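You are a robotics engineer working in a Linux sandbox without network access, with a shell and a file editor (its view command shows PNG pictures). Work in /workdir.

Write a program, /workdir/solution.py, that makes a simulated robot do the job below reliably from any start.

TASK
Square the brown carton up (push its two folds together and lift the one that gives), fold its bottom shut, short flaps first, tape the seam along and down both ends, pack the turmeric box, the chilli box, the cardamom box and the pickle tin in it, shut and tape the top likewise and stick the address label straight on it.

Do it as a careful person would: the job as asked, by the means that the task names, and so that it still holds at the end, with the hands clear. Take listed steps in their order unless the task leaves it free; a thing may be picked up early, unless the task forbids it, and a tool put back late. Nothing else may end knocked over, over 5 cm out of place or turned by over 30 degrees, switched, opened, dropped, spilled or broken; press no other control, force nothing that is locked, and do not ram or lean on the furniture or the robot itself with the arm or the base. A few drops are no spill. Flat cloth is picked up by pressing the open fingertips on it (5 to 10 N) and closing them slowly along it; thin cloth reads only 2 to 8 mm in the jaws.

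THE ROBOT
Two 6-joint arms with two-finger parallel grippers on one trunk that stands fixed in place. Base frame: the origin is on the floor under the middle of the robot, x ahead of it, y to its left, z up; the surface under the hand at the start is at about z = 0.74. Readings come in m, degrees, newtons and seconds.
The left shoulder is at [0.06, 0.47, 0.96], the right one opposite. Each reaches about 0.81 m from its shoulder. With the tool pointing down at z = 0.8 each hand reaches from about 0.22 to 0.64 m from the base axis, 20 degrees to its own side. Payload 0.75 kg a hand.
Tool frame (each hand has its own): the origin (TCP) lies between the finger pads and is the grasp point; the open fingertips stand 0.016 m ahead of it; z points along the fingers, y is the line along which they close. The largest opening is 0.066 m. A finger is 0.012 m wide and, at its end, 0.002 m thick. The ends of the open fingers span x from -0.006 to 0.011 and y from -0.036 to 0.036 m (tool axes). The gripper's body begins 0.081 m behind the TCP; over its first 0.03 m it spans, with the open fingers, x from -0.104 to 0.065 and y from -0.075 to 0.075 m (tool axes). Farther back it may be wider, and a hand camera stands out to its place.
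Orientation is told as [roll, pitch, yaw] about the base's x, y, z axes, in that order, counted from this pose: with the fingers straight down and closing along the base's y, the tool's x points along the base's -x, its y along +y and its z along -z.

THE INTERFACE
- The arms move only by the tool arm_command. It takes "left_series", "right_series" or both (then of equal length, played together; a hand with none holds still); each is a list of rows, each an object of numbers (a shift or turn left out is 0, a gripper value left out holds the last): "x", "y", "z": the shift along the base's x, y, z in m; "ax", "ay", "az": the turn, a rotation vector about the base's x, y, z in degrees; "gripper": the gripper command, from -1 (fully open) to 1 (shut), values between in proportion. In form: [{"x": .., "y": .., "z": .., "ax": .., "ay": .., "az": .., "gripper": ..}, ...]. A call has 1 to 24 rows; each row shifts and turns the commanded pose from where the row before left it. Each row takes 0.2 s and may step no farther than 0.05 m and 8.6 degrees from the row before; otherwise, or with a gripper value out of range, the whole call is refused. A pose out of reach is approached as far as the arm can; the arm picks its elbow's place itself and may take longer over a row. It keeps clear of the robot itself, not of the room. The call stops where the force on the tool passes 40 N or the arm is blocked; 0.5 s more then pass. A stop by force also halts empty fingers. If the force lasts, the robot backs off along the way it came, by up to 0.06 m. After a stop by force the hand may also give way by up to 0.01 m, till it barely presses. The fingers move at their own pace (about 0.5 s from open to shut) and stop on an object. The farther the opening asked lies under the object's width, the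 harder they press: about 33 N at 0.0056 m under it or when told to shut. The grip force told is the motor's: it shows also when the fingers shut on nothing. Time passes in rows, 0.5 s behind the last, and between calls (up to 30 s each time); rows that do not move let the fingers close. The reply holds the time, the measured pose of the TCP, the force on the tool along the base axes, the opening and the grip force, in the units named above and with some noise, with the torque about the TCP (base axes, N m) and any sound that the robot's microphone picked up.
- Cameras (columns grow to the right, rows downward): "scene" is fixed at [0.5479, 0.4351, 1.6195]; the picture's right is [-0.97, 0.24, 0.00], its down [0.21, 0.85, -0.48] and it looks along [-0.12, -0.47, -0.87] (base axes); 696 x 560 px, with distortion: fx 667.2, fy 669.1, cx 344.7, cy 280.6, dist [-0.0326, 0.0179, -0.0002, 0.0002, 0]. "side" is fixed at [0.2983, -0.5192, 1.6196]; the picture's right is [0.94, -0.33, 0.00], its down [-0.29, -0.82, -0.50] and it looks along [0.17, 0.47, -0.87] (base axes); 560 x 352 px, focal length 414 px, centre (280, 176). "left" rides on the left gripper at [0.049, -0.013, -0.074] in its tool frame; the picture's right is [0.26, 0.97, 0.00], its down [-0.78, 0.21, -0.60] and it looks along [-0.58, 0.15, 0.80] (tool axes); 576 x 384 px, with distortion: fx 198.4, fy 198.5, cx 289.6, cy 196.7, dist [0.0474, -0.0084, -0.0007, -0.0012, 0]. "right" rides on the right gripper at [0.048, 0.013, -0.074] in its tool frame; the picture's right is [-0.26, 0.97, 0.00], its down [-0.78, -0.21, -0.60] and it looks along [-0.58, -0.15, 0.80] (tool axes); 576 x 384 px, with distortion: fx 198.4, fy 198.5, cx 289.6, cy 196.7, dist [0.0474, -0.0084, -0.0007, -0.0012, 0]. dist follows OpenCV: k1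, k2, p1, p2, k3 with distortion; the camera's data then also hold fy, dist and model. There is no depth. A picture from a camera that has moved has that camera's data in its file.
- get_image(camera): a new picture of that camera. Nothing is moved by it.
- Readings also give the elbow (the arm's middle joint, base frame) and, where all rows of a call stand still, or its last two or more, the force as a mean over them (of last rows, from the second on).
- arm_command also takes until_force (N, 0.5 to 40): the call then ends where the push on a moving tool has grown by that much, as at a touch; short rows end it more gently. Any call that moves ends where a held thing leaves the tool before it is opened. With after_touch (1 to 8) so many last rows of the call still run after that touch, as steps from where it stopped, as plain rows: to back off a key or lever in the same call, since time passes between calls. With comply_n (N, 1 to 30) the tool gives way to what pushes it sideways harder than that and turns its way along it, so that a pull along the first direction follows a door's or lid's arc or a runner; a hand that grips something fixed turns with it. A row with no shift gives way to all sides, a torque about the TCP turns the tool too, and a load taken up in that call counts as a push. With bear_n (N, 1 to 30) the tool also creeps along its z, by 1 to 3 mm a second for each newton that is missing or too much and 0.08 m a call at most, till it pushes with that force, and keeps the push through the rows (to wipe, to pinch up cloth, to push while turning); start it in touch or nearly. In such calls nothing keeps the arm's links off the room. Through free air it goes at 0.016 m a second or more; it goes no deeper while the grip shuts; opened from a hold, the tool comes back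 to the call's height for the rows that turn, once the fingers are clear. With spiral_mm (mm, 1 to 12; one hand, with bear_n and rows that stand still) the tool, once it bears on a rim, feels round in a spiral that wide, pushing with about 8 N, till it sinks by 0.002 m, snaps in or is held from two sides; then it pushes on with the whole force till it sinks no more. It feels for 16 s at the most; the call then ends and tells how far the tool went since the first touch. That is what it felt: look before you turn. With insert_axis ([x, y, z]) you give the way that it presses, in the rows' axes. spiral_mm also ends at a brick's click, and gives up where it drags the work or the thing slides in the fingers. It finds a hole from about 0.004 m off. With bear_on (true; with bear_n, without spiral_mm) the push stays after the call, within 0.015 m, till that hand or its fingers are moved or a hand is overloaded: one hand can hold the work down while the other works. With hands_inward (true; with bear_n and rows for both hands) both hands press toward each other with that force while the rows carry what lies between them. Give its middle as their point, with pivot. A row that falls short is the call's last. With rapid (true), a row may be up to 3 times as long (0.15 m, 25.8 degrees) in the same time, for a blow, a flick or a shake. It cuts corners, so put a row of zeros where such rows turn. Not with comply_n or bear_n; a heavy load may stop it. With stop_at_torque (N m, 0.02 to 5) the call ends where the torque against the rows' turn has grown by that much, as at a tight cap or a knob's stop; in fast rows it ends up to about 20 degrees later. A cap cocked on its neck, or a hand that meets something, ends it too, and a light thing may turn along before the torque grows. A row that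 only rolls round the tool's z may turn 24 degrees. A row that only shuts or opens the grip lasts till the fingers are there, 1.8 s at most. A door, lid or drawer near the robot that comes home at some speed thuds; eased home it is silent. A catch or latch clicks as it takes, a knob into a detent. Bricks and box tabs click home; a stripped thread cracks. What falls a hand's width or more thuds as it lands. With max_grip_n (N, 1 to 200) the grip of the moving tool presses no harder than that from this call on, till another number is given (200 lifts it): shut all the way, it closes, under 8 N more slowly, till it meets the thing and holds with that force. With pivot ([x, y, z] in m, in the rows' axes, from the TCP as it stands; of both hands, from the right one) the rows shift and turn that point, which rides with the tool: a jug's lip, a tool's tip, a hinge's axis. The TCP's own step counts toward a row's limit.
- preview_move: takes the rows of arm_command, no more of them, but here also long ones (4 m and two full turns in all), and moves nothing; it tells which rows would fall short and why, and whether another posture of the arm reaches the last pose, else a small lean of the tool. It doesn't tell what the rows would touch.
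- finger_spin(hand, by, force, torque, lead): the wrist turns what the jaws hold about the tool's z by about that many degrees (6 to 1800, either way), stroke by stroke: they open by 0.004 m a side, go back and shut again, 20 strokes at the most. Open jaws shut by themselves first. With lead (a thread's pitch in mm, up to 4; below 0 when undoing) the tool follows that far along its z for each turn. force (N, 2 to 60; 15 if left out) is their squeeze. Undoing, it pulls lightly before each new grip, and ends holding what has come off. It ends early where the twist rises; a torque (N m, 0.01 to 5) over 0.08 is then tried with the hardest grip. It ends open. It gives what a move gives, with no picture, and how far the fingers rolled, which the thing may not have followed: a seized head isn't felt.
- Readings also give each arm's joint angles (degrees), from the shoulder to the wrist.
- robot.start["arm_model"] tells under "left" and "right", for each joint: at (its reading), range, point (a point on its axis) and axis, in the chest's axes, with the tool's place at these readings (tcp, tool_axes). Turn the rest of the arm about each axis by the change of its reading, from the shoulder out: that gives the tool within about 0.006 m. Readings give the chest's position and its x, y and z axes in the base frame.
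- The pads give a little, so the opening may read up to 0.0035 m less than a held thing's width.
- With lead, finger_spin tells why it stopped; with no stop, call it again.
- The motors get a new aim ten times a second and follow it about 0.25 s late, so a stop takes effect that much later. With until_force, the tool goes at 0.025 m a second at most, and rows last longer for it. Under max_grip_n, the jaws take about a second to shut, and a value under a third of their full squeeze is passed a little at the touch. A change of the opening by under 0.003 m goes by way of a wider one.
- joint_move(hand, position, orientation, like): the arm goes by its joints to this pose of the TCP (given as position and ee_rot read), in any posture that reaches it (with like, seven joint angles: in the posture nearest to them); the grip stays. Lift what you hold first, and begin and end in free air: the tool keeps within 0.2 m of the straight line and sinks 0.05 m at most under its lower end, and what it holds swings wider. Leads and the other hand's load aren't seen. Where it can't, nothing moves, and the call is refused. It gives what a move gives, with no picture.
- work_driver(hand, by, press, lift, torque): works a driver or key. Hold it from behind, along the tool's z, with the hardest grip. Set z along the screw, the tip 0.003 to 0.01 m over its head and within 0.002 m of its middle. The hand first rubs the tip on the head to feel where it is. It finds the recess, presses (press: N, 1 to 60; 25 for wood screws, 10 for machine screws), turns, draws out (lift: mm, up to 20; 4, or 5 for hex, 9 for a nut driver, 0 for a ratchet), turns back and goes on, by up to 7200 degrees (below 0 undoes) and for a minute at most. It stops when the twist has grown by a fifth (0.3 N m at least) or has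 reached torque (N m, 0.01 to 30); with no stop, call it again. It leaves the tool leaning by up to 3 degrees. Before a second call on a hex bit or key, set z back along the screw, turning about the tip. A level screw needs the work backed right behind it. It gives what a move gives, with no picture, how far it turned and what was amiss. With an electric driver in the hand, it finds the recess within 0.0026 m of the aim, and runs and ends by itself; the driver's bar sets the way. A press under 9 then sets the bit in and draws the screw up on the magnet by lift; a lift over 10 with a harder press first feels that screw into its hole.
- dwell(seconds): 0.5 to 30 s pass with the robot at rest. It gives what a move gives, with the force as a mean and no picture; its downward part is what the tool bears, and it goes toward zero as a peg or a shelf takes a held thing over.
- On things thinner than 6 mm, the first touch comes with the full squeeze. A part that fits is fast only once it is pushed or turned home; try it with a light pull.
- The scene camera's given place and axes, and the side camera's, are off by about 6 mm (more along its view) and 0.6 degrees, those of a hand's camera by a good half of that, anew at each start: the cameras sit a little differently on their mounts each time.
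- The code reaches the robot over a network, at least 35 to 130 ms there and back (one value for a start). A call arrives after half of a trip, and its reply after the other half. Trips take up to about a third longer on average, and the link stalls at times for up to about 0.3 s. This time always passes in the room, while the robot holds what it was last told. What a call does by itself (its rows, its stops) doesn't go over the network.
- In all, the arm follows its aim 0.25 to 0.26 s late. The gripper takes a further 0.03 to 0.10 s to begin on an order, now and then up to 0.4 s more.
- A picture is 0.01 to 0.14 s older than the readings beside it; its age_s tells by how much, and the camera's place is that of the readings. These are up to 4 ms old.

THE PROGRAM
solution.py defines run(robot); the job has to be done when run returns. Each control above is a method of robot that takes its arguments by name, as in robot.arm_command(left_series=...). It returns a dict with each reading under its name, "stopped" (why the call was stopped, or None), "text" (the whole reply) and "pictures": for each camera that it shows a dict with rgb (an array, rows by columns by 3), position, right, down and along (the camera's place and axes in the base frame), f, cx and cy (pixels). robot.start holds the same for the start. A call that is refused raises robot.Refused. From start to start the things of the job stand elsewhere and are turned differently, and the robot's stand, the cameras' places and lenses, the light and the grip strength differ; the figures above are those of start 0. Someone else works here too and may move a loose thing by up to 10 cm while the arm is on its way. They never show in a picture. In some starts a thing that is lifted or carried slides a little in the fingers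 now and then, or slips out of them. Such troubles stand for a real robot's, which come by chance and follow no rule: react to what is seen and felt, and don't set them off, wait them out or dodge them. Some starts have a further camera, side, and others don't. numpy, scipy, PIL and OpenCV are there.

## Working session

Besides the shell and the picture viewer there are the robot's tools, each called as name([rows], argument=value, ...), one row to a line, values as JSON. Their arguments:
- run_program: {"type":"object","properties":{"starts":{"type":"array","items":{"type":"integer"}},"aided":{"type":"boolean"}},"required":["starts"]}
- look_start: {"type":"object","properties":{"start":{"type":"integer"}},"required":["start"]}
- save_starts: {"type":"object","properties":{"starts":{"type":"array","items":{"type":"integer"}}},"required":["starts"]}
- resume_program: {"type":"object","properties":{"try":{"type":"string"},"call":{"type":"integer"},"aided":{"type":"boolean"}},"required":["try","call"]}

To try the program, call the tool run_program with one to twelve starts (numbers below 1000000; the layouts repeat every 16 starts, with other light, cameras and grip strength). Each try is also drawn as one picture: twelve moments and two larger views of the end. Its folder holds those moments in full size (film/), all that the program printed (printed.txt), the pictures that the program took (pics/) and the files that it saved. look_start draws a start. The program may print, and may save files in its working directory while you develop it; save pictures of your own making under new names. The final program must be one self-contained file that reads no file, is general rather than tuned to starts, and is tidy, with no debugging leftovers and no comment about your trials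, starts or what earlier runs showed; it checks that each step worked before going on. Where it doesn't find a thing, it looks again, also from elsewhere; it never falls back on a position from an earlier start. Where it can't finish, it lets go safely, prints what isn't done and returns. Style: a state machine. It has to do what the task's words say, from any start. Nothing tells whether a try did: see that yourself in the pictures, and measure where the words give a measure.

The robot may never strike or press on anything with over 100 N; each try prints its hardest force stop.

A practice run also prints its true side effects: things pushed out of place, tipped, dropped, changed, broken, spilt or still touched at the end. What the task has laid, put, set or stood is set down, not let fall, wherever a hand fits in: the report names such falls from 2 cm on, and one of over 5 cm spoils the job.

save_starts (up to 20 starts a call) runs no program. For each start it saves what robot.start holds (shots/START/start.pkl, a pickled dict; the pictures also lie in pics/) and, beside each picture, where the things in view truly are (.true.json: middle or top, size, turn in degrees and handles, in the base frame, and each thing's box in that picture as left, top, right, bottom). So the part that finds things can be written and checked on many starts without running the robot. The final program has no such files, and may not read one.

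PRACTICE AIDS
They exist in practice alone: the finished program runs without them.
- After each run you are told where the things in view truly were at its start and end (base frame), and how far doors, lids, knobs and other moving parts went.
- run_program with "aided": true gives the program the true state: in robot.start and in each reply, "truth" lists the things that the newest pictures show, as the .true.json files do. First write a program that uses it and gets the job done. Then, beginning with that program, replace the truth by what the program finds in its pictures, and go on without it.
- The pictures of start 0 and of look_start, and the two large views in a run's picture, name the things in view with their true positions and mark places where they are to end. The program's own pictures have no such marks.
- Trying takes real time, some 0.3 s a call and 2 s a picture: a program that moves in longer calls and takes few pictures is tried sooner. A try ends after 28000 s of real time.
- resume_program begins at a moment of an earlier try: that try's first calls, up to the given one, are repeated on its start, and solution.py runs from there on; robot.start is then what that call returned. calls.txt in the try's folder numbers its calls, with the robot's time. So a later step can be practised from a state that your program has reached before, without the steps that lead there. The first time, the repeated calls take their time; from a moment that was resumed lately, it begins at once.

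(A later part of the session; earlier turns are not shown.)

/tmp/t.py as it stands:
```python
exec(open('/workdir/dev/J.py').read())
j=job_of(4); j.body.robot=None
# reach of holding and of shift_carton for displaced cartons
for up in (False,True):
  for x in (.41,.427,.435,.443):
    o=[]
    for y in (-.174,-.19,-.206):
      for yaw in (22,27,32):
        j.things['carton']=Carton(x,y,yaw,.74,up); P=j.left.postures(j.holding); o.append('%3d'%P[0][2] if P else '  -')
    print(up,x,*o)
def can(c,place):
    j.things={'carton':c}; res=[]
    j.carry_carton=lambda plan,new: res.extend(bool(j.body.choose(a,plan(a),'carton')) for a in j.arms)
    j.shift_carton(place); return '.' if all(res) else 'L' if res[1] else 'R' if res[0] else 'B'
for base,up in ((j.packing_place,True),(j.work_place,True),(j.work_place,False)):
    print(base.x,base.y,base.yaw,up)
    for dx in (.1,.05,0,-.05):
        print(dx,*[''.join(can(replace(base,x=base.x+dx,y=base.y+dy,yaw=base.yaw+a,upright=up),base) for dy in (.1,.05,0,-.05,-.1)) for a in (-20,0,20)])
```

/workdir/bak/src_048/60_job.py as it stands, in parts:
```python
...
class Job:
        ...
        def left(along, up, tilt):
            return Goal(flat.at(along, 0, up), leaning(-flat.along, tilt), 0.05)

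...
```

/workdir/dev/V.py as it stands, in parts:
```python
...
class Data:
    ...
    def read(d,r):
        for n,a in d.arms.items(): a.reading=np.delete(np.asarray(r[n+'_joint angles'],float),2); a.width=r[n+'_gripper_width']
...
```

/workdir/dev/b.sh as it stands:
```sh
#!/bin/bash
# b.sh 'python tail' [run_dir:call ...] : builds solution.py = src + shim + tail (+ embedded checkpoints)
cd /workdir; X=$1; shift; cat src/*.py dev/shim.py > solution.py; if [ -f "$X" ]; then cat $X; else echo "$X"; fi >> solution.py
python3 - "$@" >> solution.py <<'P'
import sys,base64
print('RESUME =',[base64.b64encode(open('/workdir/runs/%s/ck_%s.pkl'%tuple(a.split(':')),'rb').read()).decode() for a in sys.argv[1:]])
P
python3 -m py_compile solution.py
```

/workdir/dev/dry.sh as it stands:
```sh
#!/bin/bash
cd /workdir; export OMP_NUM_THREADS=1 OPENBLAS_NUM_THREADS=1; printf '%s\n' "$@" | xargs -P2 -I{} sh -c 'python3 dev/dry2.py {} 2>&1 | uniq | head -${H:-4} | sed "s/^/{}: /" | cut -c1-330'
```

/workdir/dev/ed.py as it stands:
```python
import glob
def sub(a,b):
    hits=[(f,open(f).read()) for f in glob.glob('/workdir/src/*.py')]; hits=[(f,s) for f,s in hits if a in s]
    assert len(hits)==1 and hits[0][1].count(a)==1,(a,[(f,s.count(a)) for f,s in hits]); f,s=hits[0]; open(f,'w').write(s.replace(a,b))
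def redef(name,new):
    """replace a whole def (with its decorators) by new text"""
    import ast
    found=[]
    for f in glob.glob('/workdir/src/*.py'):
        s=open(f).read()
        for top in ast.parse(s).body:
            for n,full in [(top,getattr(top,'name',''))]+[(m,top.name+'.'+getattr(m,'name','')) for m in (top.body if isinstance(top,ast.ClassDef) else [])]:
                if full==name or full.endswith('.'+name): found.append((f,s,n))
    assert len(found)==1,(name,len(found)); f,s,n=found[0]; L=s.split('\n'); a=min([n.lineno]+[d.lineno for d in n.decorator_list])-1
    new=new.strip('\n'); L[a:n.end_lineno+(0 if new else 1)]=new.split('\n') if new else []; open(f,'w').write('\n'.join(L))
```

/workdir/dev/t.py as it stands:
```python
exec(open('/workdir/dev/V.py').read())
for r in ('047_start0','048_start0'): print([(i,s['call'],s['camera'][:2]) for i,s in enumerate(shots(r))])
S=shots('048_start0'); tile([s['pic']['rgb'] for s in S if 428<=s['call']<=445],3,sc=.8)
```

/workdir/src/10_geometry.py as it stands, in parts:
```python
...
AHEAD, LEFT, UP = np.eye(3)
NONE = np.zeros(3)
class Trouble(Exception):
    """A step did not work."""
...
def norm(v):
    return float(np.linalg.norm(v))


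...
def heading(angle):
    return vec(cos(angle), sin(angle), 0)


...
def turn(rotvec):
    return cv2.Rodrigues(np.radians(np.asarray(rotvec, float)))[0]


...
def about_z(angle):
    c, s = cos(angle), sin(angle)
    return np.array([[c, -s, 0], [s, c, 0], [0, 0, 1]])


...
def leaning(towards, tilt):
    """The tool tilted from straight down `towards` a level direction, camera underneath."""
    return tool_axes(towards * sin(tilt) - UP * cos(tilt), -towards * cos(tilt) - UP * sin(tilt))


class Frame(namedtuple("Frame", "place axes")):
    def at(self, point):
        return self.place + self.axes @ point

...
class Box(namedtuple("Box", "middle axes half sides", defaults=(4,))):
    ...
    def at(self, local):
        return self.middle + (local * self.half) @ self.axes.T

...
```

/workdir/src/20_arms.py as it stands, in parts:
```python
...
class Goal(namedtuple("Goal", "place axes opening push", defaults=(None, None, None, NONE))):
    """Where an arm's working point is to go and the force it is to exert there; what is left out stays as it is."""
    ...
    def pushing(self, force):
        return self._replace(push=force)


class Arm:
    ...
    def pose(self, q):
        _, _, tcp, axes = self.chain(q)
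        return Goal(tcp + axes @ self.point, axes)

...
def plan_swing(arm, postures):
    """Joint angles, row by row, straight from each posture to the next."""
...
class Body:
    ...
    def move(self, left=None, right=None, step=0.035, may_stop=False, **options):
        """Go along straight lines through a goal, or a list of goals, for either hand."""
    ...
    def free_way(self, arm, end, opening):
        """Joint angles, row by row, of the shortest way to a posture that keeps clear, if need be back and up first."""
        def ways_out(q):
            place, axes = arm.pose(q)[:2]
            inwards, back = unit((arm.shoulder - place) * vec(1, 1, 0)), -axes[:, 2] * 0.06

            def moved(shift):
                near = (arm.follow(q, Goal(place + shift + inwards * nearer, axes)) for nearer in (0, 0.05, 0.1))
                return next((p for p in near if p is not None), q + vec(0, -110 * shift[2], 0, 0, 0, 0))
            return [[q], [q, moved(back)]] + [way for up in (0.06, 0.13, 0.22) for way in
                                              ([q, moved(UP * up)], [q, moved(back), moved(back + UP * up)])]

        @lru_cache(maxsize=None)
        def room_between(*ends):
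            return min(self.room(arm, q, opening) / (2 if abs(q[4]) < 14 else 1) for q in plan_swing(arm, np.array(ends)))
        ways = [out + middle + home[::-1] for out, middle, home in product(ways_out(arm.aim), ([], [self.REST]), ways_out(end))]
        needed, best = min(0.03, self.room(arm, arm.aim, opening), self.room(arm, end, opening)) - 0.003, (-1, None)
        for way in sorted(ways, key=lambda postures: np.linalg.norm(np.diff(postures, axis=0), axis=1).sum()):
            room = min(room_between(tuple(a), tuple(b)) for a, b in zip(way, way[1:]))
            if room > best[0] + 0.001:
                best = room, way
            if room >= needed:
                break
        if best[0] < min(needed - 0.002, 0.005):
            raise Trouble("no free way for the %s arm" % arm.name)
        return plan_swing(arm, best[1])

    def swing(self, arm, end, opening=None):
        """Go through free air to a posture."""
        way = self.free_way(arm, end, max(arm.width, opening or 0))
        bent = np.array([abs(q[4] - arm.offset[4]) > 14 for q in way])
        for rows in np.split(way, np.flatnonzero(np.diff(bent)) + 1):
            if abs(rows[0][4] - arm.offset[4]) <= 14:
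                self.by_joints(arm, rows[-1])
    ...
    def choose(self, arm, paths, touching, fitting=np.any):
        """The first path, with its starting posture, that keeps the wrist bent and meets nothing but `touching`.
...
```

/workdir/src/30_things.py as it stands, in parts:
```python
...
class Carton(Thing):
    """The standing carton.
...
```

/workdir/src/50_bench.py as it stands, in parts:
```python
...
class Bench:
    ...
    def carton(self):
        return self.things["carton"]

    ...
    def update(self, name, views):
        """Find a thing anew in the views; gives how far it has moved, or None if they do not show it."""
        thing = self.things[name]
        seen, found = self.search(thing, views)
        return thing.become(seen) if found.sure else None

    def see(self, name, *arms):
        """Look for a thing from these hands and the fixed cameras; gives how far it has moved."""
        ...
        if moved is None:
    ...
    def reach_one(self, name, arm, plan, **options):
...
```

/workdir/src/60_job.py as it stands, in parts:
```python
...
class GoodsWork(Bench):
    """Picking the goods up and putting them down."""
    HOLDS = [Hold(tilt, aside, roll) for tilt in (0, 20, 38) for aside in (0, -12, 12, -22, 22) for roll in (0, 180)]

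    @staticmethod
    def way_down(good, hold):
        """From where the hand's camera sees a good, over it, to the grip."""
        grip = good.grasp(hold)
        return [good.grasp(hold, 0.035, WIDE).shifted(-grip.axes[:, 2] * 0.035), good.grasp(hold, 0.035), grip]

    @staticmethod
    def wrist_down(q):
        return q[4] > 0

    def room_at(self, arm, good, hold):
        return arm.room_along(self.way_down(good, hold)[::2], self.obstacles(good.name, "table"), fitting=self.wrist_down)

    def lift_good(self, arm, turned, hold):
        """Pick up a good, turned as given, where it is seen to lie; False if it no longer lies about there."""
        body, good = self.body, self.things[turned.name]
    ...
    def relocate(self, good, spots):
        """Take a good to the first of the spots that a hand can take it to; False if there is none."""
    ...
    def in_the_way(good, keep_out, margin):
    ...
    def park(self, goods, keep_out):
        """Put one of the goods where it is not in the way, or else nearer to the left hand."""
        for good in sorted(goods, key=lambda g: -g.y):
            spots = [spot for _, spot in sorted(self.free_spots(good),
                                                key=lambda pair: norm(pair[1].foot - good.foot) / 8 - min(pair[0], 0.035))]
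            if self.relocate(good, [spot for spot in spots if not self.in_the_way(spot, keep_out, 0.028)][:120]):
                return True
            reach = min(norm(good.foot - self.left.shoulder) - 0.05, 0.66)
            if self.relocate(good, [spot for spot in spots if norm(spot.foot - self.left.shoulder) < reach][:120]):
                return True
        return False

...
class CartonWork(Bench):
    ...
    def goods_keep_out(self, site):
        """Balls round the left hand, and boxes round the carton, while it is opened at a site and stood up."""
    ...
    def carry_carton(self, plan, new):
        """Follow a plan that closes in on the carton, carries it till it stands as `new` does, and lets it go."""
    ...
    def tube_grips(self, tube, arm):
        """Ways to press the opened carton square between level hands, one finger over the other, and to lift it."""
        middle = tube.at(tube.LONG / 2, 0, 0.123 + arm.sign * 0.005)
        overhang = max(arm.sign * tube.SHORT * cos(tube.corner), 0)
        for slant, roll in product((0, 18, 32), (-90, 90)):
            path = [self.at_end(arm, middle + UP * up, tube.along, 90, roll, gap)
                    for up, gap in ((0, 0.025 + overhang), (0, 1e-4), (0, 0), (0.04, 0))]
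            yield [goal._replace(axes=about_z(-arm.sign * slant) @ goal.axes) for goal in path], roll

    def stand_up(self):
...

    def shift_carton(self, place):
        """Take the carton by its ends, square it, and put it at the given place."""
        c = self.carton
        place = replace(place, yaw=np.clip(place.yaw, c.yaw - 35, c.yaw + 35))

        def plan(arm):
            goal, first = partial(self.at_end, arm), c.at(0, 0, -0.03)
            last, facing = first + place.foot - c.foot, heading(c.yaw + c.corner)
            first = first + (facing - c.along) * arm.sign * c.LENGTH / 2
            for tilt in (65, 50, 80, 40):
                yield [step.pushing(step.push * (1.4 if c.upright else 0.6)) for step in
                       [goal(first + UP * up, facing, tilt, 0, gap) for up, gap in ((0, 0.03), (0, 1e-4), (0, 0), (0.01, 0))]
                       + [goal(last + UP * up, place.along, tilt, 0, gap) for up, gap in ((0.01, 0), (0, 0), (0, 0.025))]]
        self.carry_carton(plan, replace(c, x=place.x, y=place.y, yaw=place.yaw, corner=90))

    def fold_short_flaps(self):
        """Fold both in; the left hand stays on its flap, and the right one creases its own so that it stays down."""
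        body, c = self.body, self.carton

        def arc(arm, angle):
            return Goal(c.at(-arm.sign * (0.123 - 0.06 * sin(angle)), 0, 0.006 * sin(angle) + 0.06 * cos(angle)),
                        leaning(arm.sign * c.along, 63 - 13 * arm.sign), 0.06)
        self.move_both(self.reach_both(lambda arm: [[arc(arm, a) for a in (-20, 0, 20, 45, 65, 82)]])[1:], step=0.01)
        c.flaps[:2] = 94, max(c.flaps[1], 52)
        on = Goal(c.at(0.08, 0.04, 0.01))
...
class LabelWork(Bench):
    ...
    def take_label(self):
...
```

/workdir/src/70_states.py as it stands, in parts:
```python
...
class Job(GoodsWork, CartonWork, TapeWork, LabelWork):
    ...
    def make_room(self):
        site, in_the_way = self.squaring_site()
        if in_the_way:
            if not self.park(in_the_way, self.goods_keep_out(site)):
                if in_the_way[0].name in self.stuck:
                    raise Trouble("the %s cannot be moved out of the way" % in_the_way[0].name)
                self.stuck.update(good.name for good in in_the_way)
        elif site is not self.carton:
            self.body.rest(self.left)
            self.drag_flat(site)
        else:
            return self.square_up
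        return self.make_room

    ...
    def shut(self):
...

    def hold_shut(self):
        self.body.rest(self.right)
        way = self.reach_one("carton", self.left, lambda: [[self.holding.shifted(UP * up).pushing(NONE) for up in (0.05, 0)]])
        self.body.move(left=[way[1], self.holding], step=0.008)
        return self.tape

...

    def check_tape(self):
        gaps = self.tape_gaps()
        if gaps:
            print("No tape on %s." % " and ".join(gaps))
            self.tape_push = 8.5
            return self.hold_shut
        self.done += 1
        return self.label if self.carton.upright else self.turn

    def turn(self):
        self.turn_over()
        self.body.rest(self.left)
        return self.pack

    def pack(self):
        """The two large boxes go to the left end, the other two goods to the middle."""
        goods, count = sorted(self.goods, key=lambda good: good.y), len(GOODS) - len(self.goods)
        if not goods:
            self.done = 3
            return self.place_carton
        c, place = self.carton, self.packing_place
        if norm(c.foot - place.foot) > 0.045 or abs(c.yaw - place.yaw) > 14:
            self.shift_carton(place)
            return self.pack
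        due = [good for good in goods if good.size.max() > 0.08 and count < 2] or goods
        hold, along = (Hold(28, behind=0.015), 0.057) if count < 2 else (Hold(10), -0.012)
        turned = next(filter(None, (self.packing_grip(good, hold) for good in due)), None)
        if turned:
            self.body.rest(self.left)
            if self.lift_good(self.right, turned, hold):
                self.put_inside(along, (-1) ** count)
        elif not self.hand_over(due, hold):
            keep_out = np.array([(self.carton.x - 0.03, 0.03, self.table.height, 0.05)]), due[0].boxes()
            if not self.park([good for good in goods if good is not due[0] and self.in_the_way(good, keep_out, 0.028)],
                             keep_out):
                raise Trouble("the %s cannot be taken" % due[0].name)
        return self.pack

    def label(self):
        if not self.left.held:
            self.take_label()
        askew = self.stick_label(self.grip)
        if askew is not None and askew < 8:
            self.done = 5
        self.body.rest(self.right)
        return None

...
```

```bash
cd /workdir; cat > /tmp/e.py <<'E'
exec(open('/workdir/dev/ed.py').read())
redef('at_end','''
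    @staticmethod
    def at_end(arm, middle, along, tilt, roll, gap=0.0, slant=0, opening=0.06):
        """A hand that presses both fingertips on its end of the carton, or stands off from it by a gap."""
        inwards = arm.sign * along
        axes = about_z(-arm.sign * slant) @ leaning(inwards, tilt) @ about_z(arm.sign * roll)
        return Goal(middle - inwards * (Carton.LENGTH / 2 + 0.002 + gap), axes, opening, NONE if gap else inwards * 4.5)
''')
sub('''            path = [self.at_end(arm, middle + UP * up, tube.along, 90, roll, gap)
                    for up, gap in ((0, 0.025 + overhang), (0, 1e-4), (0, 0), (0.04, 0))]
            yield [goal._replace(axes=about_z(-arm.sign * slant) @ goal.axes) for goal in path], roll
''','''            yield [self.at_end(arm, middle + UP * up, tube.along, 90, roll, gap, slant)
                   for up, gap in ((0, 0.025 + overhang), (0, 1e-4), (0, 0), (0.04, 0))], roll
''')
redef('shift_carton','''
    def shift_carton(self, place):
        """Take the carton by its ends, square it, and put it at a place. A hand that cannot face its end slants, shut."""
        c = self.carton
        place = replace(place, yaw=np.clip(place.yaw, c.yaw - 35, c.yaw + 35))

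        def plan(arm):
            first = c.at(0, 0, -0.03)
            last, facing = first + place.foot - c.foot, heading(c.yaw + c.corner)
            first = first + (facing - c.along) * arm.sign * c.LENGTH / 2
            for slant, tilt in product((0, 25, 50), (65, 50, 80, 40)):
                goal = partial(self.at_end, arm, slant=slant, opening=0.002 if slant else 0.06)
                yield [step.pushing(step.push * (1.4 if c.upright else 0.6)) for step in
                       [goal(first + UP * up, facing, tilt, 0, gap) for up, gap in ((0, 0.03), (0, 1e-4), (0, 0), (0.01, 0))]
                       + [goal(last + UP * up, place.along, tilt, 0, gap) for up, gap in ((0.01, 0), (0, 0), (0, 0.025))]]
        self.carry_carton(plan, replace(c, x=place.x, y=place.y, yaw=place.yaw, corner=90))

    def bring_back(self, place):
        """Bring the carton back to a place if it has strayed from it; tells whether it had."""
        strayed = norm(self.carton.foot - place.foot) > 0.04 or abs(self.carton.yaw - place.yaw) > 12
        if strayed:
            self.shift_carton(place)
        return strayed
''')
sub('''        c, place = self.carton, self.packing_place
        if norm(c.foot - place.foot) > 0.045 or abs(c.yaw - place.yaw) > 14:
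            self.shift_carton(place)
            return self.pack
''','''        if self.bring_back(self.packing_place):
            return self.pack
''')
sub('''    def check_tape(self):
''','''    def check_tape(self):
        self.bring_back(self.work_place)
''')
sub('''    def turn(self):
''','''    def turn(self):
        self.bring_back(self.work_place)
''')
sub('''        if not self.left.held:
            self.take_label()''','''        if not self.left.held:
            self.bring_back(self.work_place)
            self.take_label()''')
sub('''    def hold_shut(self):
''','''    def hold_shut(self):
        self.bring_back(self.work_place)
''')
E
python3 /tmp/e.py; dev/b.sh "STOP = lambda j,n,k: (n=='recover' and k>3) or j.body.time>1300"; python3 /tmp/t.py | tail -15; grep -h -B1 "tape_gaps [0-9]" runs/057_start*/log.txt | head -0; for s in 1 4 6 11 12 14; do awk '/^== /{s=$2} /  see .* carton/ && (s=="check_tape"||s=="turn"){printf "%s:%s %s %s | ", substr(s,1,2),$7,$8,$10}END{print ""}' runs/057_start$s/log.txt; done
```

```text
0.44 -0.22 0 True
0.1 ..LLL ...LL ...LL
0.05 ...LL ....L ....L
0 ....L ....L .....
-0.05 ....L ..... .....
0.427 -0.19 27 True
0.1 ....L ....L ....L
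0.05 ..... ..... ....L
0 ..... ..... .....
-0.05 ..... ..... .....
0.427 -0.19 27 False
0.1 ..... ..... .....
0.05 ..... ..... .....
0 ..... ..... .....
-0.05 ..... ..... .....
ch:(429 -191) 33.2 | ch:(430 -190) 33.2 | tu:(431 -189) 32.7 | tu:(433 -220) 0.2 | 
ch:(430 -189) 29.0 | tu:(430 -189) 28.7 | tu:(434 -218) 0.5 | 
ch:(424 -196) 31.5 | tu:(425 -195) 31.2 | tu:(436 -223) -0.8 | ch:(409 -189) 26.6 | ch:(409 -187) 26.7 | ch:(423 -201) 31.8 | 
ch:(415 -193) 30.6 | ch:(431 -205) 36.8 | tu:(430 -203) 36.4 | tu:(442 -223) -1.2 | 
ch:(422 -199) 29.5 | ch:(422 -193) 29.1 | tu:(422 -192) 28.7 | tu:(435 -222) -1.9 | ch:(419 -201) 30.0 | ch:(439 -219) 34.8 | 
ch:(414 -187) 27.0 | tu:(415 -186) 26.6 | tu:(441 -221) -0.7 | ch:(408 -189) 26.0 | 
```

```bash
cd /workdir; cat > /tmp/e.py <<'E'
exec(open('/workdir/dev/ed.py').read())
sub('''        self.carry_carton(plan, replace(c, x=place.x, y=place.y, yaw=place.yaw, corner=90))
''','''        if self.body.choose(self.left, plan(self.left), "carton"):
            self.carry_carton(plan, replace(c, x=place.x, y=place.y, yaw=place.yaw, corner=90))
        else:
            self.push_to_the_left()

    def push_to_the_left(self):
        c = self.carton
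        way = self.reach_one("carton", self.right, lambda: [
            [self.at_end(self.right, c.at(0, 0, -0.04), c.along, tilt, 0, gap) for gap in (0.03, -0.06, -0.03)]
            for tilt in (50, 40, 65)])
        self.body.move(right=way[1:], step=0.008)
        c.x, c.y, _ = c.at(0.06, 0, 0)
        self.see("carton")
''')
sub('''        @lru_cache(maxsize=None)
        def room_between(*ends):
            return min(self.room(arm, q, opening) / (2 if abs(q[4]) < 14 else 1) for q in plan_swing(arm, np.array(ends)))
        ways = [out + middle + home[::-1] for out, middle, home in product(ways_out(arm.aim), ([], [self.REST]), ways_out(end))]
        needed, best = min(0.03, self.room(arm, arm.aim, opening), self.room(arm, end, opening)) - 0.003, (-1, None)
        for way in sorted(ways, key=lambda postures: np.linalg.norm(np.diff(postures, axis=0), axis=1).sum()):
            room = min(room_between(tuple(a), tuple(b)) for a, b in zip(way, way[1:]))
            if room > best[0] + 0.001:
                best = room, way
            if room >= needed:
                break
        if best[0] < min(needed - 0.002, 0.005):
            raise Trouble("no free way for the %s arm" % arm.name)
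''','''        @lru_cache(maxsize=None)
        def spare_between(*postures):
            """The room beyond what is wanted, which is the more the farther the hand is from both ends."""
            spare = 1.0
            for q in plan_swing(arm, np.array(postures)):
                room = self.room(arm, q, opening) / (2 if abs(q[4]) < 14 else 1)
                wanted = min(0.04, *(there + norm(arm.pose(q).place - place) / 6 for place, there in ends))
                spare = min(spare, room - wanted if room > least else -1)
            return spare
        ends = [(arm.pose(q).place, self.room(arm, q, opening)) for q in (arm.aim, end)]
        least, best = min(0.01, *(there for _, there in ends)) - 0.005, (-1, None)
        ways = [out + middle + home[::-1] for out, middle, home in product(ways_out(arm.aim), ([], [self.REST]), ways_out(end))]
        for way in sorted(ways, key=lambda postures: np.linalg.norm(np.diff(postures, axis=0), axis=1).sum()):
            spare = min(spare_between(tuple(a), tuple(b)) for a, b in zip(way, way[1:]))
            if spare > best[0] + 0.002:
                best = spare, way
            if spare > -0.005:
                break
        if best[1] is None:
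            raise Trouble("no free way for the %s arm" % arm.name)
''')
E
python3 /tmp/e.py; dev/b.sh "STOP = lambda j,n,k: (n=='recover' and k>3) or j.body.time>1300"; time (H=3 dev/dry.sh $(seq 0 15) | grep -v "halted\|is done" | cut -c1-75); grep -h " way " /tmp/dry/*/log.txt | tr -d '\n'; grep -c drag_flat /tmp/dry/{0..15}/log.txt | tr '\n' ' ' | sed 's,/tmp/dry/,,g;s,/log.txt,,g'
```

```text
1: 1 dry ok, t 856.8 pics 199 cpu 9 {'find_things': 1, 'make_room': 4, 'squ
0: 0 dry ok, t 828.8 pics 193 cpu 12 {'find_things': 1, 'make_room': 3, 'sq
2: 2 dry ok, t 846.2 pics 196 cpu 9 {'find_things': 1, 'make_room': 3, 'squ
3: 3 dry ok, t 880.6 pics 199 cpu 13 {'find_things': 1, 'make_room': 4, 'sq
4: 4 dry ok, t 881.6 pics 202 cpu 12 {'find_things': 1, 'make_room': 5, 'sq
5: 5 dry ok, t 842.6 pics 196 cpu 9 {'find_things': 1, 'make_room': 3, 'squ
6: 6 dry ok, t 851.6 pics 196 cpu 12 {'find_things': 1, 'make_room': 3, 'sq
7: 7 dry ok, t 894.0 pics 202 cpu 11 {'find_things': 1, 'make_room': 5, 'sq
8: 8 dry ok, t 838.2 pics 196 cpu 10 {'find_things': 1, 'make_room': 4, 'sq
9: 9 dry ok, t 835.2 pics 196 cpu 10 {'find_things': 1, 'make_room': 4, 'sq
10: 10 dry ok, t 820.2 pics 188 cpu 11 {'find_things': 1, 'make_room': 2, '
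11: 11 dry ok, t 811.8 pics 190 cpu 11 {'find_things': 1, 'make_room': 2, '
13: 13 dry ok, t 832.6 pics 188 cpu 11 {'find_things': 1, 'make_room': 2, '
12: 12 dry ok, t 854.8 pics 199 cpu 11 {'find_things': 1, 'make_room': 5, '
14: 14 dry ok, t 832.8 pics 196 cpu 10 {'find_things': 1, 'make_room': 3, '
15: 15 dry ok, t 790.0 pics 182 cpu 11 {'find_things': 1, 'make_room': 1, '
  way 0  way 4  way 0  way 1  way 0  way 3  way 0  way 2  way 0  way 3  way 0  way 1  way 0  way 3  way 0  way 2  way 0  way 2  way 0  way 1  way 0  way 1  way 0  way 2  way 0  way 3  way 0  way 1  way 0  way 1  way 0  way 2  way 0  way 1  way 0  way 3  way 0  way 1  way 0  way 3  XX Trouble('the right arm has no way to the carton') ['stand:1809', 'stand_up:1459', 'carry_carton:1436', 'reach_both:1200', 'reach:1187', 'approach:519']  way 0  way 2  way 0  way 1  way 0  way 2  way 0  way 30:2 1:2 2:2 3:2 4:2 5:2 6:2 7:2 8:2 9:2 10:0 11:2 12:2 13:0 14:2 15:0 
real	1m35.756s
user	2m50.163s
sys	0m2.863s
```

```bash
cd /workdir; grep -c drag_flat runs/057_start{0,1,2,3,4,6,7,9,11,12,14,15}/log.txt | tr '\n' ' ' | sed 's,runs/057_start,,g;s,/log.txt,,g'; grep -B6 -A3 XX /tmp/dry/12/log.txt | cut -c1-150; grep squaring_site /tmp/dry/12/log.txt runs/057_start12/log.txt | cut -c1-120; cat dev/mock.py | head -40
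```

```text
0:2 1:2 2:2 3:4 4:2 6:4 7:2 9:2 11:2 12:2 14:2 15:0 /tmp/dry/12/log.txt:  squaring_site 42 ('Flat (360 -316) yaw -0.3', ['turmeric box', 'chilli box', 'cardamom box']) cpu 
/tmp/dry/12/log.txt:  squaring_site 54 ('Flat (360 -316) yaw -0.3', ['turmeric box', 'cardamom box']) cpu 0.3
/tmp/dry/12/log.txt:  squaring_site 66 ('Flat (360 -316) yaw -0.3', ['cardamom box']) cpu 0.2
/tmp/dry/12/log.txt:  squaring_site 79 ('Flat (360 -316) yaw -0.3', []) cpu 0.1
/tmp/dry/12/log.txt:  squaring_site 91 ('Flat (360 -316) yaw -0.3', []) cpu 0.0
runs/057_start12/log.txt:  squaring_site 42 ('Flat (360 -316) yaw -0.3', ['turmeric box', 'chilli box', 'cardamom box'])
runs/057_start12/log.txt:  squaring_site 57 ('Flat (360 -316) yaw -0.3', ['turmeric box', 'cardamom box']) cpu 0.2
runs/057_start12/log.txt:  squaring_site 71 ('Flat (360 -316) yaw -0.3', ['cardamom box']) cpu 0.1
runs/057_start12/log.txt:  squaring_site 86 ('Flat (360 -316) yaw -0.3', []) cpu 0.0
runs/057_start12/log.txt:  squaring_site 99 ('Flat (365 -318) yaw -0.1', []) cpu 0.0
def _survey(j):
    j.tour(j.TOUR); j.things, j.table, off = _U(open('/workdir/dev/layouts.pkl','rb')).load()[ST % 16]
    if ST >= 16: rng = np.random.default_rng(ST); off = [rng.normal(size=6) * a.OFFSET_SPREAD * .9 for a in j.arms]
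    for a, o in zip(j.arms, off): a.offset = o; j.body.start_afresh(a)
Bench.survey = _survey
def _search(e, thing, views, others=()):
    e.last = ''; e.seen = replace(thing); return e.seen, Fit(thing.values, np.zeros(3), 1, 100)
Eyes.search = _search
fit = lambda build, start, *a, **k: Fit(np.array(start, float) + (vec(0,0,0,0,2,0) if len(start) == 6 else 0), np.zeros(3), 1, 100)
View.tint_step = lambda v, p, o: np.ones(len(p))
Arm.strain = lambda a, q: np.zeros(6)
```

```bash
cd /workdir; grep -l XX /tmp/dry/*/log.txt | xargs ls -la
```

```text
-rw-r--r-- 1 agent agent 4747 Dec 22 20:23 /tmp/dry/52/log.txt
```

```bash
cd /workdir; rm -rf /tmp/dry/*; H=3 dev/dry.sh $(seq 32 55) | grep -v "dry ok\|halted\|is done" | cut -c1-175; grep -h " way " /tmp/dry/*/log.txt | tr -d '\n' | sed 's/way//g'
```

```text
55: Trouble in make_room: the pickle tin cannot be moved out of the way.
   0   2   0   3   0   2   0   4   0   1   0   4   0   3   0   1   0   3   0   4   0   3   0   3   0   3   0   1   0   3   0   4   0   2   0   4   0   3   0   3   0   1   0   1   0   2
```

```bash
cd /workdir; grep "squaring_site\|XX\|lift_good.*\[.*s$\|put_down.*s$" /tmp/dry/55/log.txt | cut -c1-135; grep -A7 "  table" /tmp/dry/55/log.txt | cut -c1-140; grep "squaring_site" /tmp/dry/{7,39}/log.txt | cut -c1-135
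```

```text
  squaring_site 42 ('Flat (403 -225) yaw -11.3', ['cardamom box', 'pickle tin']) cpu 0.2
   a 43 lift_good:1266 l (401 25 818) e(0 0 0) [51 52 53 -4 79 81] 4.4s
   a 51 put_down:1284 l (492 285 798) e(0 0 0) [22 36 88 -4 61 51] 3.2s
  squaring_site 54 ('Flat (403 -225) yaw -11.3', ['pickle tin']) cpu 0.2
   a 56 lift_good:1266 r (549 -21 813) e(0 0 0) [44 50 66 -24 28 26] 4.4s
   a 64 put_down:1284 r (521 50 800) e(0 0 0) [51 59 49 -27 37 32] 1.2s
  squaring_site 67 ('Flat (403 -225) yaw -11.3', ['pickle tin']) cpu 0.2
   a 69 lift_good:1266 l (507 50 816) e(0 0 0) [44 49 63 -10 54 18] 4.4s
   a 77 put_down:1284 l (457 65 798) e(0 0 0) [47 42 80 -13 44 24] 1.4s
  squaring_site 80 ('Flat (403 -225) yaw -11.3', ['pickle tin']) cpu 0.2
  squaring_site 80 ('Flat (403 -225) yaw -11.3', ['pickle tin']) cpu 0.2
  XX Trouble('the pickle tin cannot be moved out of the way') ['make_room:1909']
  squaring_site 104 ('Flat (403 -225) yaw -11.3', ['pickle tin']) cpu 0.2
  XX Trouble('the pickle tin cannot be moved out of the way') ['make_room:1909']
  squaring_site 126 ('Flat (403 -225) yaw -11.3', ['pickle tin']) cpu 0.2
  XX Trouble('the pickle tin cannot be moved out of the way') ['make_room:1909']
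  squaring_site 148 ('Flat (403 -225) yaw -11.3', ['pickle tin']) cpu 0.2
  XX Trouble('the pickle tin cannot be moved out of the way') ['make_room:1909']
  table (739 304 331) [array([ 1. , -1.6, -0.2,  3.5, -3. ,  0.1]), array([ 1.8, -0.6,  0.4,  4.6,  1.1,  4. ])] 
    carton Flat (483 -325) yaw -11.3 
    feeder Feeder (582 165) yaw -17.8 
    gun Gun (479 -646) yaw -2.7 
    turmeric box Good (399 243) yaw 103.2 
    chilli box Good (376 132) yaw 26.7 
    cardamom box Good (403 26) yaw 28.6 
    pickle tin Good (561 -14) yaw 0.0
/tmp/dry/39/log.txt:  squaring_site 42 ('Flat (403 -245) yaw -11.3', ['cardamom box', 'pickle tin']) cpu 0.2
/tmp/dry/39/log.txt:  squaring_site 54 ('Flat (403 -245) yaw -11.3', ['pickle tin']) cpu 0.2
/tmp/dry/39/log.txt:  squaring_site 67 ('Flat (403 -245) yaw -11.3', ['pickle tin']) cpu 0.2
/tmp/dry/39/log.txt:  squaring_site 80 ('Flat (403 -245) yaw -11.3', []) cpu 0.1
/tmp/dry/39/log.txt:  squaring_site 92 ('Flat (403 -245) yaw -11.3', []) cpu 0.0grep: /tmp/dry/7/log.txt: No such file or directory
```

```bash
cd /workdir; cat > /tmp/e.py <<'E'
exec(open('/workdir/dev/ed.py').read())
sub('''            if self.relocate(good, [spot for spot in spots if not self.in_the_way(spot, keep_out, 0.028)][:120]):
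                return True
''','''            for margin in (0.028, 0.018):
                if self.relocate(good, [spot for spot in spots if not self.in_the_way(spot, keep_out, margin)][:120]):
                    return True
''')
sub('''        if in_the_way:
            if not self.park(in_the_way, self.goods_keep_out(site)):
                if in_the_way[0].name in self.stuck:
                    raise Trouble("the %s cannot be moved out of the way" % in_the_way[0].name)
                self.stuck.update(good.name for good in in_the_way)
''','''        movable = [good for good in in_the_way if good.name not in self.stuck]
        if movable:
            if not self.park(movable, self.goods_keep_out(site)):
                self.stuck.update(good.name for good in movable)
''')
E
python3 /tmp/e.py; dev/b.sh "STOP = lambda j,n,k: (n=='recover' and k>2) or j.body.time>1250 or (n=='tape' and k>4)"; H=3 dev/dry.sh 55 7 23 71 | grep -v "halted" | cut -c1-75; grep "squaring_site\|XX" /tmp/dry/55/log.txt | cut -c1-100
```

```text
7: The job is done.
7: 7 dry ok, t 894.0 pics 202 cpu 11 {'find_things': 1, 'make_room': 5, 'sq
55: The job is done.
55: 55 dry ok, t 896.6 pics 202 cpu 11 {'find_things': 1, 'make_room': 5, '
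71: Trouble in make_room: a move leads out of reach.
71: 71 dry ok, t 183.0 pics 66 cpu 4 {'find_things': 1, 'make_room': 4, 're
23: The job is done.
23: 23 dry ok, t 894.0 pics 202 cpu 11 {'find_things': 1, 'make_room': 5, '
  squaring_site 42 ('Flat (403 -225) yaw -11.3', ['cardamom box', 'pickle tin']) cpu 0.2
  squaring_site 54 ('Flat (403 -225) yaw -11.3', ['pickle tin']) cpu 0.2
  squaring_site 67 ('Flat (403 -225) yaw -11.3', ['pickle tin']) cpu 0.2
  squaring_site 80 ('Flat (403 -225) yaw -11.3', []) cpu 0.1
  squaring_site 92 ('Flat (403 -225) yaw -11.3', []) cpu 0.0
```

run_program(starts=[0,1,2,3,4,7,9,11,15,37,40,42], aided=true)

```text
start 0: the program ran to its end; ended at 920 s after 612 calls; force stops 0; side effects: none; picture: runs/059_start0/film.png
truly, at the start (base frame, m): brown carton middle [0.446, -0.085, 0.742], turned -90.0 degrees; turmeric box middle [0.313, 0.108, 0.757], turned -90.0 degrees; brown carton inside top [0.401, -0.085, 0.828], turned -90.0 degrees; chilli box middle [0.371, 0.229, 0.757], turned -142.0 degrees; cardamom box middle [0.453, 0.101, 0.755], turned 70.0 degrees; pickle tin middle [0.473, 0.26, 0.761], turned 174.0 degrees; address label middle [0.566, 0.165, 0.815], turned -90.0 degrees; brown carton left bottom flap middle [0.356, -0.05, 0.749], turned to 0.0 degrees (shut 90.0, open 0.0); brown carton front bottom flap middle [0.352, -0.085, 0.742], turned to 0.0 degrees (shut 90.0, open 0.0); brown carton left wall middle [0.446, -0.05, 0.749], turned to 2.0 degrees (shut 90.0, open 0.0); brown carton back bottom flap middle [0.352, -0.255, 0.752], turned to 0.0 degrees (shut 90.0, open 0.0); brown carton back wall middle [0.446, -0.255, 0.752], turned to 178.0 degrees (shut 90.0, open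 0.0); brown carton left top flap middle [0.536, -0.05, 0.749], turned to 0.0 degrees (shut 90.0, open 0.0); brown carton front top flap middle [0.54, -0.085, 0.742], turned to 0.0 degrees (shut 90.0, open 0.0); brown carton back top flap middle [0.54, -0.255, 0.752], turned to 0.0 degrees (shut 90.0, open 0.0); label feeder middle [0.592, 0.165, 0.777], turned -90.0 degrees
truly, at the end (base frame, m): brown carton middle [0.479, -0.144, 0.792], turned -64.0 degrees; address label middle [0.367, -0.204, 0.845], turned -155.0 degrees; brown carton right top flap middle [0.436, -0.256, 0.838], turned to 91.1 degrees (shut 90.0, open 0.0); brown carton back top flap middle [0.365, -0.206, 0.843], turned to 90.2 degrees (shut 90.0, open 0.0); brown carton right wall middle [0.456, -0.294, 0.792], turned to 88.1 degrees (shut 90.0, open 0.0); brown carton back wall middle [0.326, -0.225, 0.792], turned to 91.9 degrees (shut 90.0, open 0.0); red tape gun middle [0.452, -0.51, 0.769], turned 10.0 degrees
truly, parts that move: brown carton left bottom flap turns from 90 (shut) to 0 (open) degrees: 0 at the start, 0 to 94.2 on the way, 89.7 at the end; brown carton front bottom flap turns from 90 (shut) to 0 (open) degrees: 0 at the start, 0 to 90.3 on the way, 90 at the end; brown carton left wall turns from 90 (shut) to 0 (open) degrees: 2 at the start, 2 to 135 on the way, 88.1 at the end; brown carton back bottom flap turns from 90 (shut) to 0 (open) degrees: 0 at the start, -0.9 to 90.3 on the way, 90 at the end; brown carton back wall turns from 90 (shut) to 0 (open) degrees: 178 at the start, 45 to 178 on the way, 91.9 at the end; brown carton left top flap turns from 90 (shut) to 0 (open) degrees: 0 at the start, 0 to 94.3 on the way, 89.9 at the end; brown carton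 front top flap turns from 90 (shut) to 0 (open) degrees: 0 at the start, -0.6 to 90.3 on the way, 90.2 at the end; brown carton back top flap turns from 90 (shut) to 0 (open) degrees: 0 at the start, -0.6 to 90.3 on the way, 90.2 at the end
The job is done.

start 1: the program ran to its end; ended at 807 s after 498 calls; force stops 0; side effects: pa carton back bottom is still touched; pa carton front bottom is still touched; picture: runs/059_start1/film.png
truly, at the start (base frame, m): brown carton middle [0.46, -0.231, 0.742], turned -92.0 degrees; turmeric box middle [0.382, 0.225, 0.757], turned -31.0 degrees; brown carton inside top [0.415, -0.229, 0.828], turned -92.0 degrees; chilli box middle [0.388, 0.072, 0.757], turned 30.0 degrees; cardamom box middle [0.539, 0.222, 0.755], turned 149.0 degrees; pickle tin middle [0.383, -0.047, 0.761], turned 126.0 degrees; address label middle [0.578, 0.038, 0.815], turned -89.0 degrees; brown carton left bottom flap middle [0.371, -0.192, 0.749], turned to 0.0 degrees (shut 90.0, open 0.0); brown carton front bottom flap middle [0.366, -0.227, 0.742], turned to 0.0 degrees (shut 90.0, open 0.0); brown carton left wall middle [0.461, -0.196, 0.749], turned to 2.0 degrees (shut 90.0, open 0.0); brown carton back bottom flap middle [0.359, -0.397, 0.752], turned to 0.0 degrees (shut 90.0, open 0.0); brown carton back wall middle [0.453, -0.401, 0.752], turned to 178.0 degrees (shut 90.0, open 0.0); brown carton left top flap middle [0.551, -0.199, 0.749], turned to 0.0 degrees (shut 90.0, open 0.0); brown carton front top flap middle [0.554, -0.235, 0.742], turned to 0.0 degrees (shut 90.0, open 0.0); brown carton right bottom flap middle [0.362, -0.432, 0.745], turned to -0.0 degrees (shut 90.0, open 0.0);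 brown carton right wall middle [0.452, -0.436, 0.745], turned to 2.0 degrees (shut 90.0, open 0.0)
truly, at the end (base frame, m): brown carton middle [0.36, -0.243, 0.877], turned -55.0 degrees; turmeric box middle [0.382, 0.225, 0.757], turned -31.0 degrees; brown carton inside top [0.431, -0.193, 0.922], turned -55.0 degrees; chilli box middle [0.473, 0.124, 0.757], turned 30.0 degrees; cardamom box middle [0.539, 0.222, 0.755], turned 149.0 degrees; address label middle [0.578, 0.038, 0.815], turned -89.0 degrees; brown carton left bottom flap middle [0.386, -0.132, 0.923], turned to 90.0 degrees (shut 90.0, open 0.0); brown carton left wall middle [0.363, -0.096, 0.876], turned to 87.8 degrees (shut 90.0, open 0.0); brown carton front bottom flap middle [0.395, -0.218, 0.928], turned to 90.1 degrees (shut 90.0, open 0.0); brown carton back bottom flap middle [0.47, -0.173, 0.928], turned to 90.3 degrees (shut 90.0, open 0.0); brown carton back wall middle [0.506, -0.149, 0.877], turned to 92.2 degrees (shut 90.0, open 0.0); brown carton right bottom flap middle [0.479, -0.259, 0.925], turned to 90.5 degrees (shut 90.0, open 0.0); brown carton front top flap middle [0.36, -0.244, 0.784], turned to -0.1 degrees (shut 90.0, open 0.0); brown carton right wall middle [0.503, -0.296, 0.879], turned to 87.8 degrees (shut 90.0, open 0.0); brown carton right top flap middle [0.503, -0.297, 0.789], turned to -0.0 degrees (shut 90.0, open 0.0); label feeder middle [0.604, 0.039, 0.777], turned -89.0 degrees
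truly, parts that move: brown carton left bottom flap turns from 90 (shut) to 0 (open) degrees: 0 at the start, 0 to 94.5 on the way, 90 at the end; brown carton front bottom flap turns from 90 (shut) to 0 (open) degrees: 0 at the start, -0.5 to 90.3 on the way, 90.1 at the end; brown carton left wall turns from 90 (shut) to 0 (open) degrees: 2 at the start, 2 to 135 on the way, 87.8 at the end; brown carton back bottom flap turns from 90 (shut) to 0 (open) degrees: 0 at the start, 0 to 90.3 on the way, 90.3 at the end; brown carton back wall turns from 90 (shut) to 0 (open) degrees: 178 at the start, 45 to 178 on the way, 92.2 at the end; brown carton left top flap turns from 90 (shut) to 0 (open) degrees: 0 at the start, 0 to 0 on the way, 0 at the end; brown carton front top flap turns from 90 (shut) to 0 (open) degrees: 0 at the start, -1.4 to 1.4 on the way, -0.1 at the end; brown carton right bottom flap turns from 90 (shut) to 0 (open) degrees: -0 at the start, -0 to 172 on the way, 90.5 at the end
No tape on the seam.
Trouble in tape: the roller slid off the edge.
No tape on the seam.
No tape on the seam.
No tape on the seam.
halted

start 2: the program ran to its end; ended at 934 s after 631 calls; force stops 0; side effects: none; picture: runs/059_start2/film.png
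truly, at the start (base frame, m): brown carton middle [0.496, -0.185, 0.742], turned -90.0 degrees; turmeric box middle [0.35, -0.007, 0.757], turned 166.0 degrees; brown carton inside top [0.451, -0.185, 0.828], turned -90.0 degrees; chilli box middle [0.399, 0.149, 0.757], turned -157.0 degrees; cardamom box middle [0.501, 0.02, 0.755], turned -80.0 degrees; pickle tin middle [0.51, 0.212, 0.761], turned 25.0 degrees; address label middle [0.616, 0.065, 0.815], turned -90.0 degrees; brown carton left bottom flap middle [0.406, -0.15, 0.749], turned to 0.0 degrees (shut 90.0, open 0.0); brown carton front bottom flap middle [0.402, -0.185, 0.742], turned to 0.0 degrees (shut 90.0, open 0.0); brown carton left wall middle [0.496, -0.15, 0.749], turned to 2.0 degrees (shut 90.0, open 0.0); brown carton back bottom flap middle [0.402, -0.355, 0.752], turned to 0.0 degrees (shut 90.0, open 0.0); brown carton right bottom flap middle [0.406, -0.39, 0.745], turned to -0.0 degrees (shut 90.0, open 0.0); brown carton back wall middle [0.496, -0.355, 0.752], turned to 178.0 degrees (shut 90.0, open 0.0); label feeder middle [0.642, 0.065, 0.777], turned -90.0 degrees; brown carton left top flap middle [0.586, -0.15, 0.749], turned to 0.0 degrees (shut 90.0, open 0.0); brown carton front top flap middle [0.59, -0.185, 0.742], turned to 0.0 degrees (shut 90.0, open 0.0)
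truly, at the end (base frame, m): brown carton middle [0.491, -0.15, 0.792], turned -65.0 degrees; address label middle [0.372, -0.204, 0.845], turned -154.0 degrees; brown carton right top flap middle [0.446, -0.261, 0.838], turned to 91.4 degrees (shut 90.0, open 0.0); brown carton back top flap middle [0.375, -0.211, 0.843], turned to 90.2 degrees (shut 90.0, open 0.0); brown carton right wall middle [0.465, -0.3, 0.792], turned to 87.8 degrees (shut 90.0, open 0.0); brown carton back wall middle [0.336, -0.229, 0.792], turned to 92.2 degrees (shut 90.0, open 0.0)
truly, parts that move: brown carton left bottom flap turns from 90 (shut) to 0 (open) degrees: 0 at the start, 0 to 94.7 on the way, 89.7 at the end; brown carton front bottom flap turns from 90 (shut) to 0 (open) degrees: 0 at the start, -0.4 to 90.3 on the way, 90 at the end; brown carton left wall turns from 90 (shut) to 0 (open) degrees: 2 at the start, 2 to 135 on the way, 87.8 at the end; brown carton back bottom flap turns from 90 (shut) to 0 (open) degrees: 0 at the start, 0 to 90.3 on the way, 90 at the end; brown carton right bottom flap turns from 90 (shut) to 0 (open) degrees: -0 at the start, -0 to 172 on the way, 89.7 at the end; brown carton back wall turns from 90 (shut) to 0 (open) degrees: 178 at the start, 45 to 178 on the way, 92.2 at the end; brown carton left top flap turns from 90 (shut) to 0 (open) degrees: 0 at the start, 0 to 94.7 on the way, 89.9 at the end; brown carton front top flap turns from 90 (shut) to 0 (open) degrees: 0 at the start, -1.2 to 90.3 on the way, 90.2 at the end
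The job is done.

start 3: the program ran to its end; ended at 1130 s after 716 calls; force stops 0; side effects: none; picture: runs/059_start3/film.png
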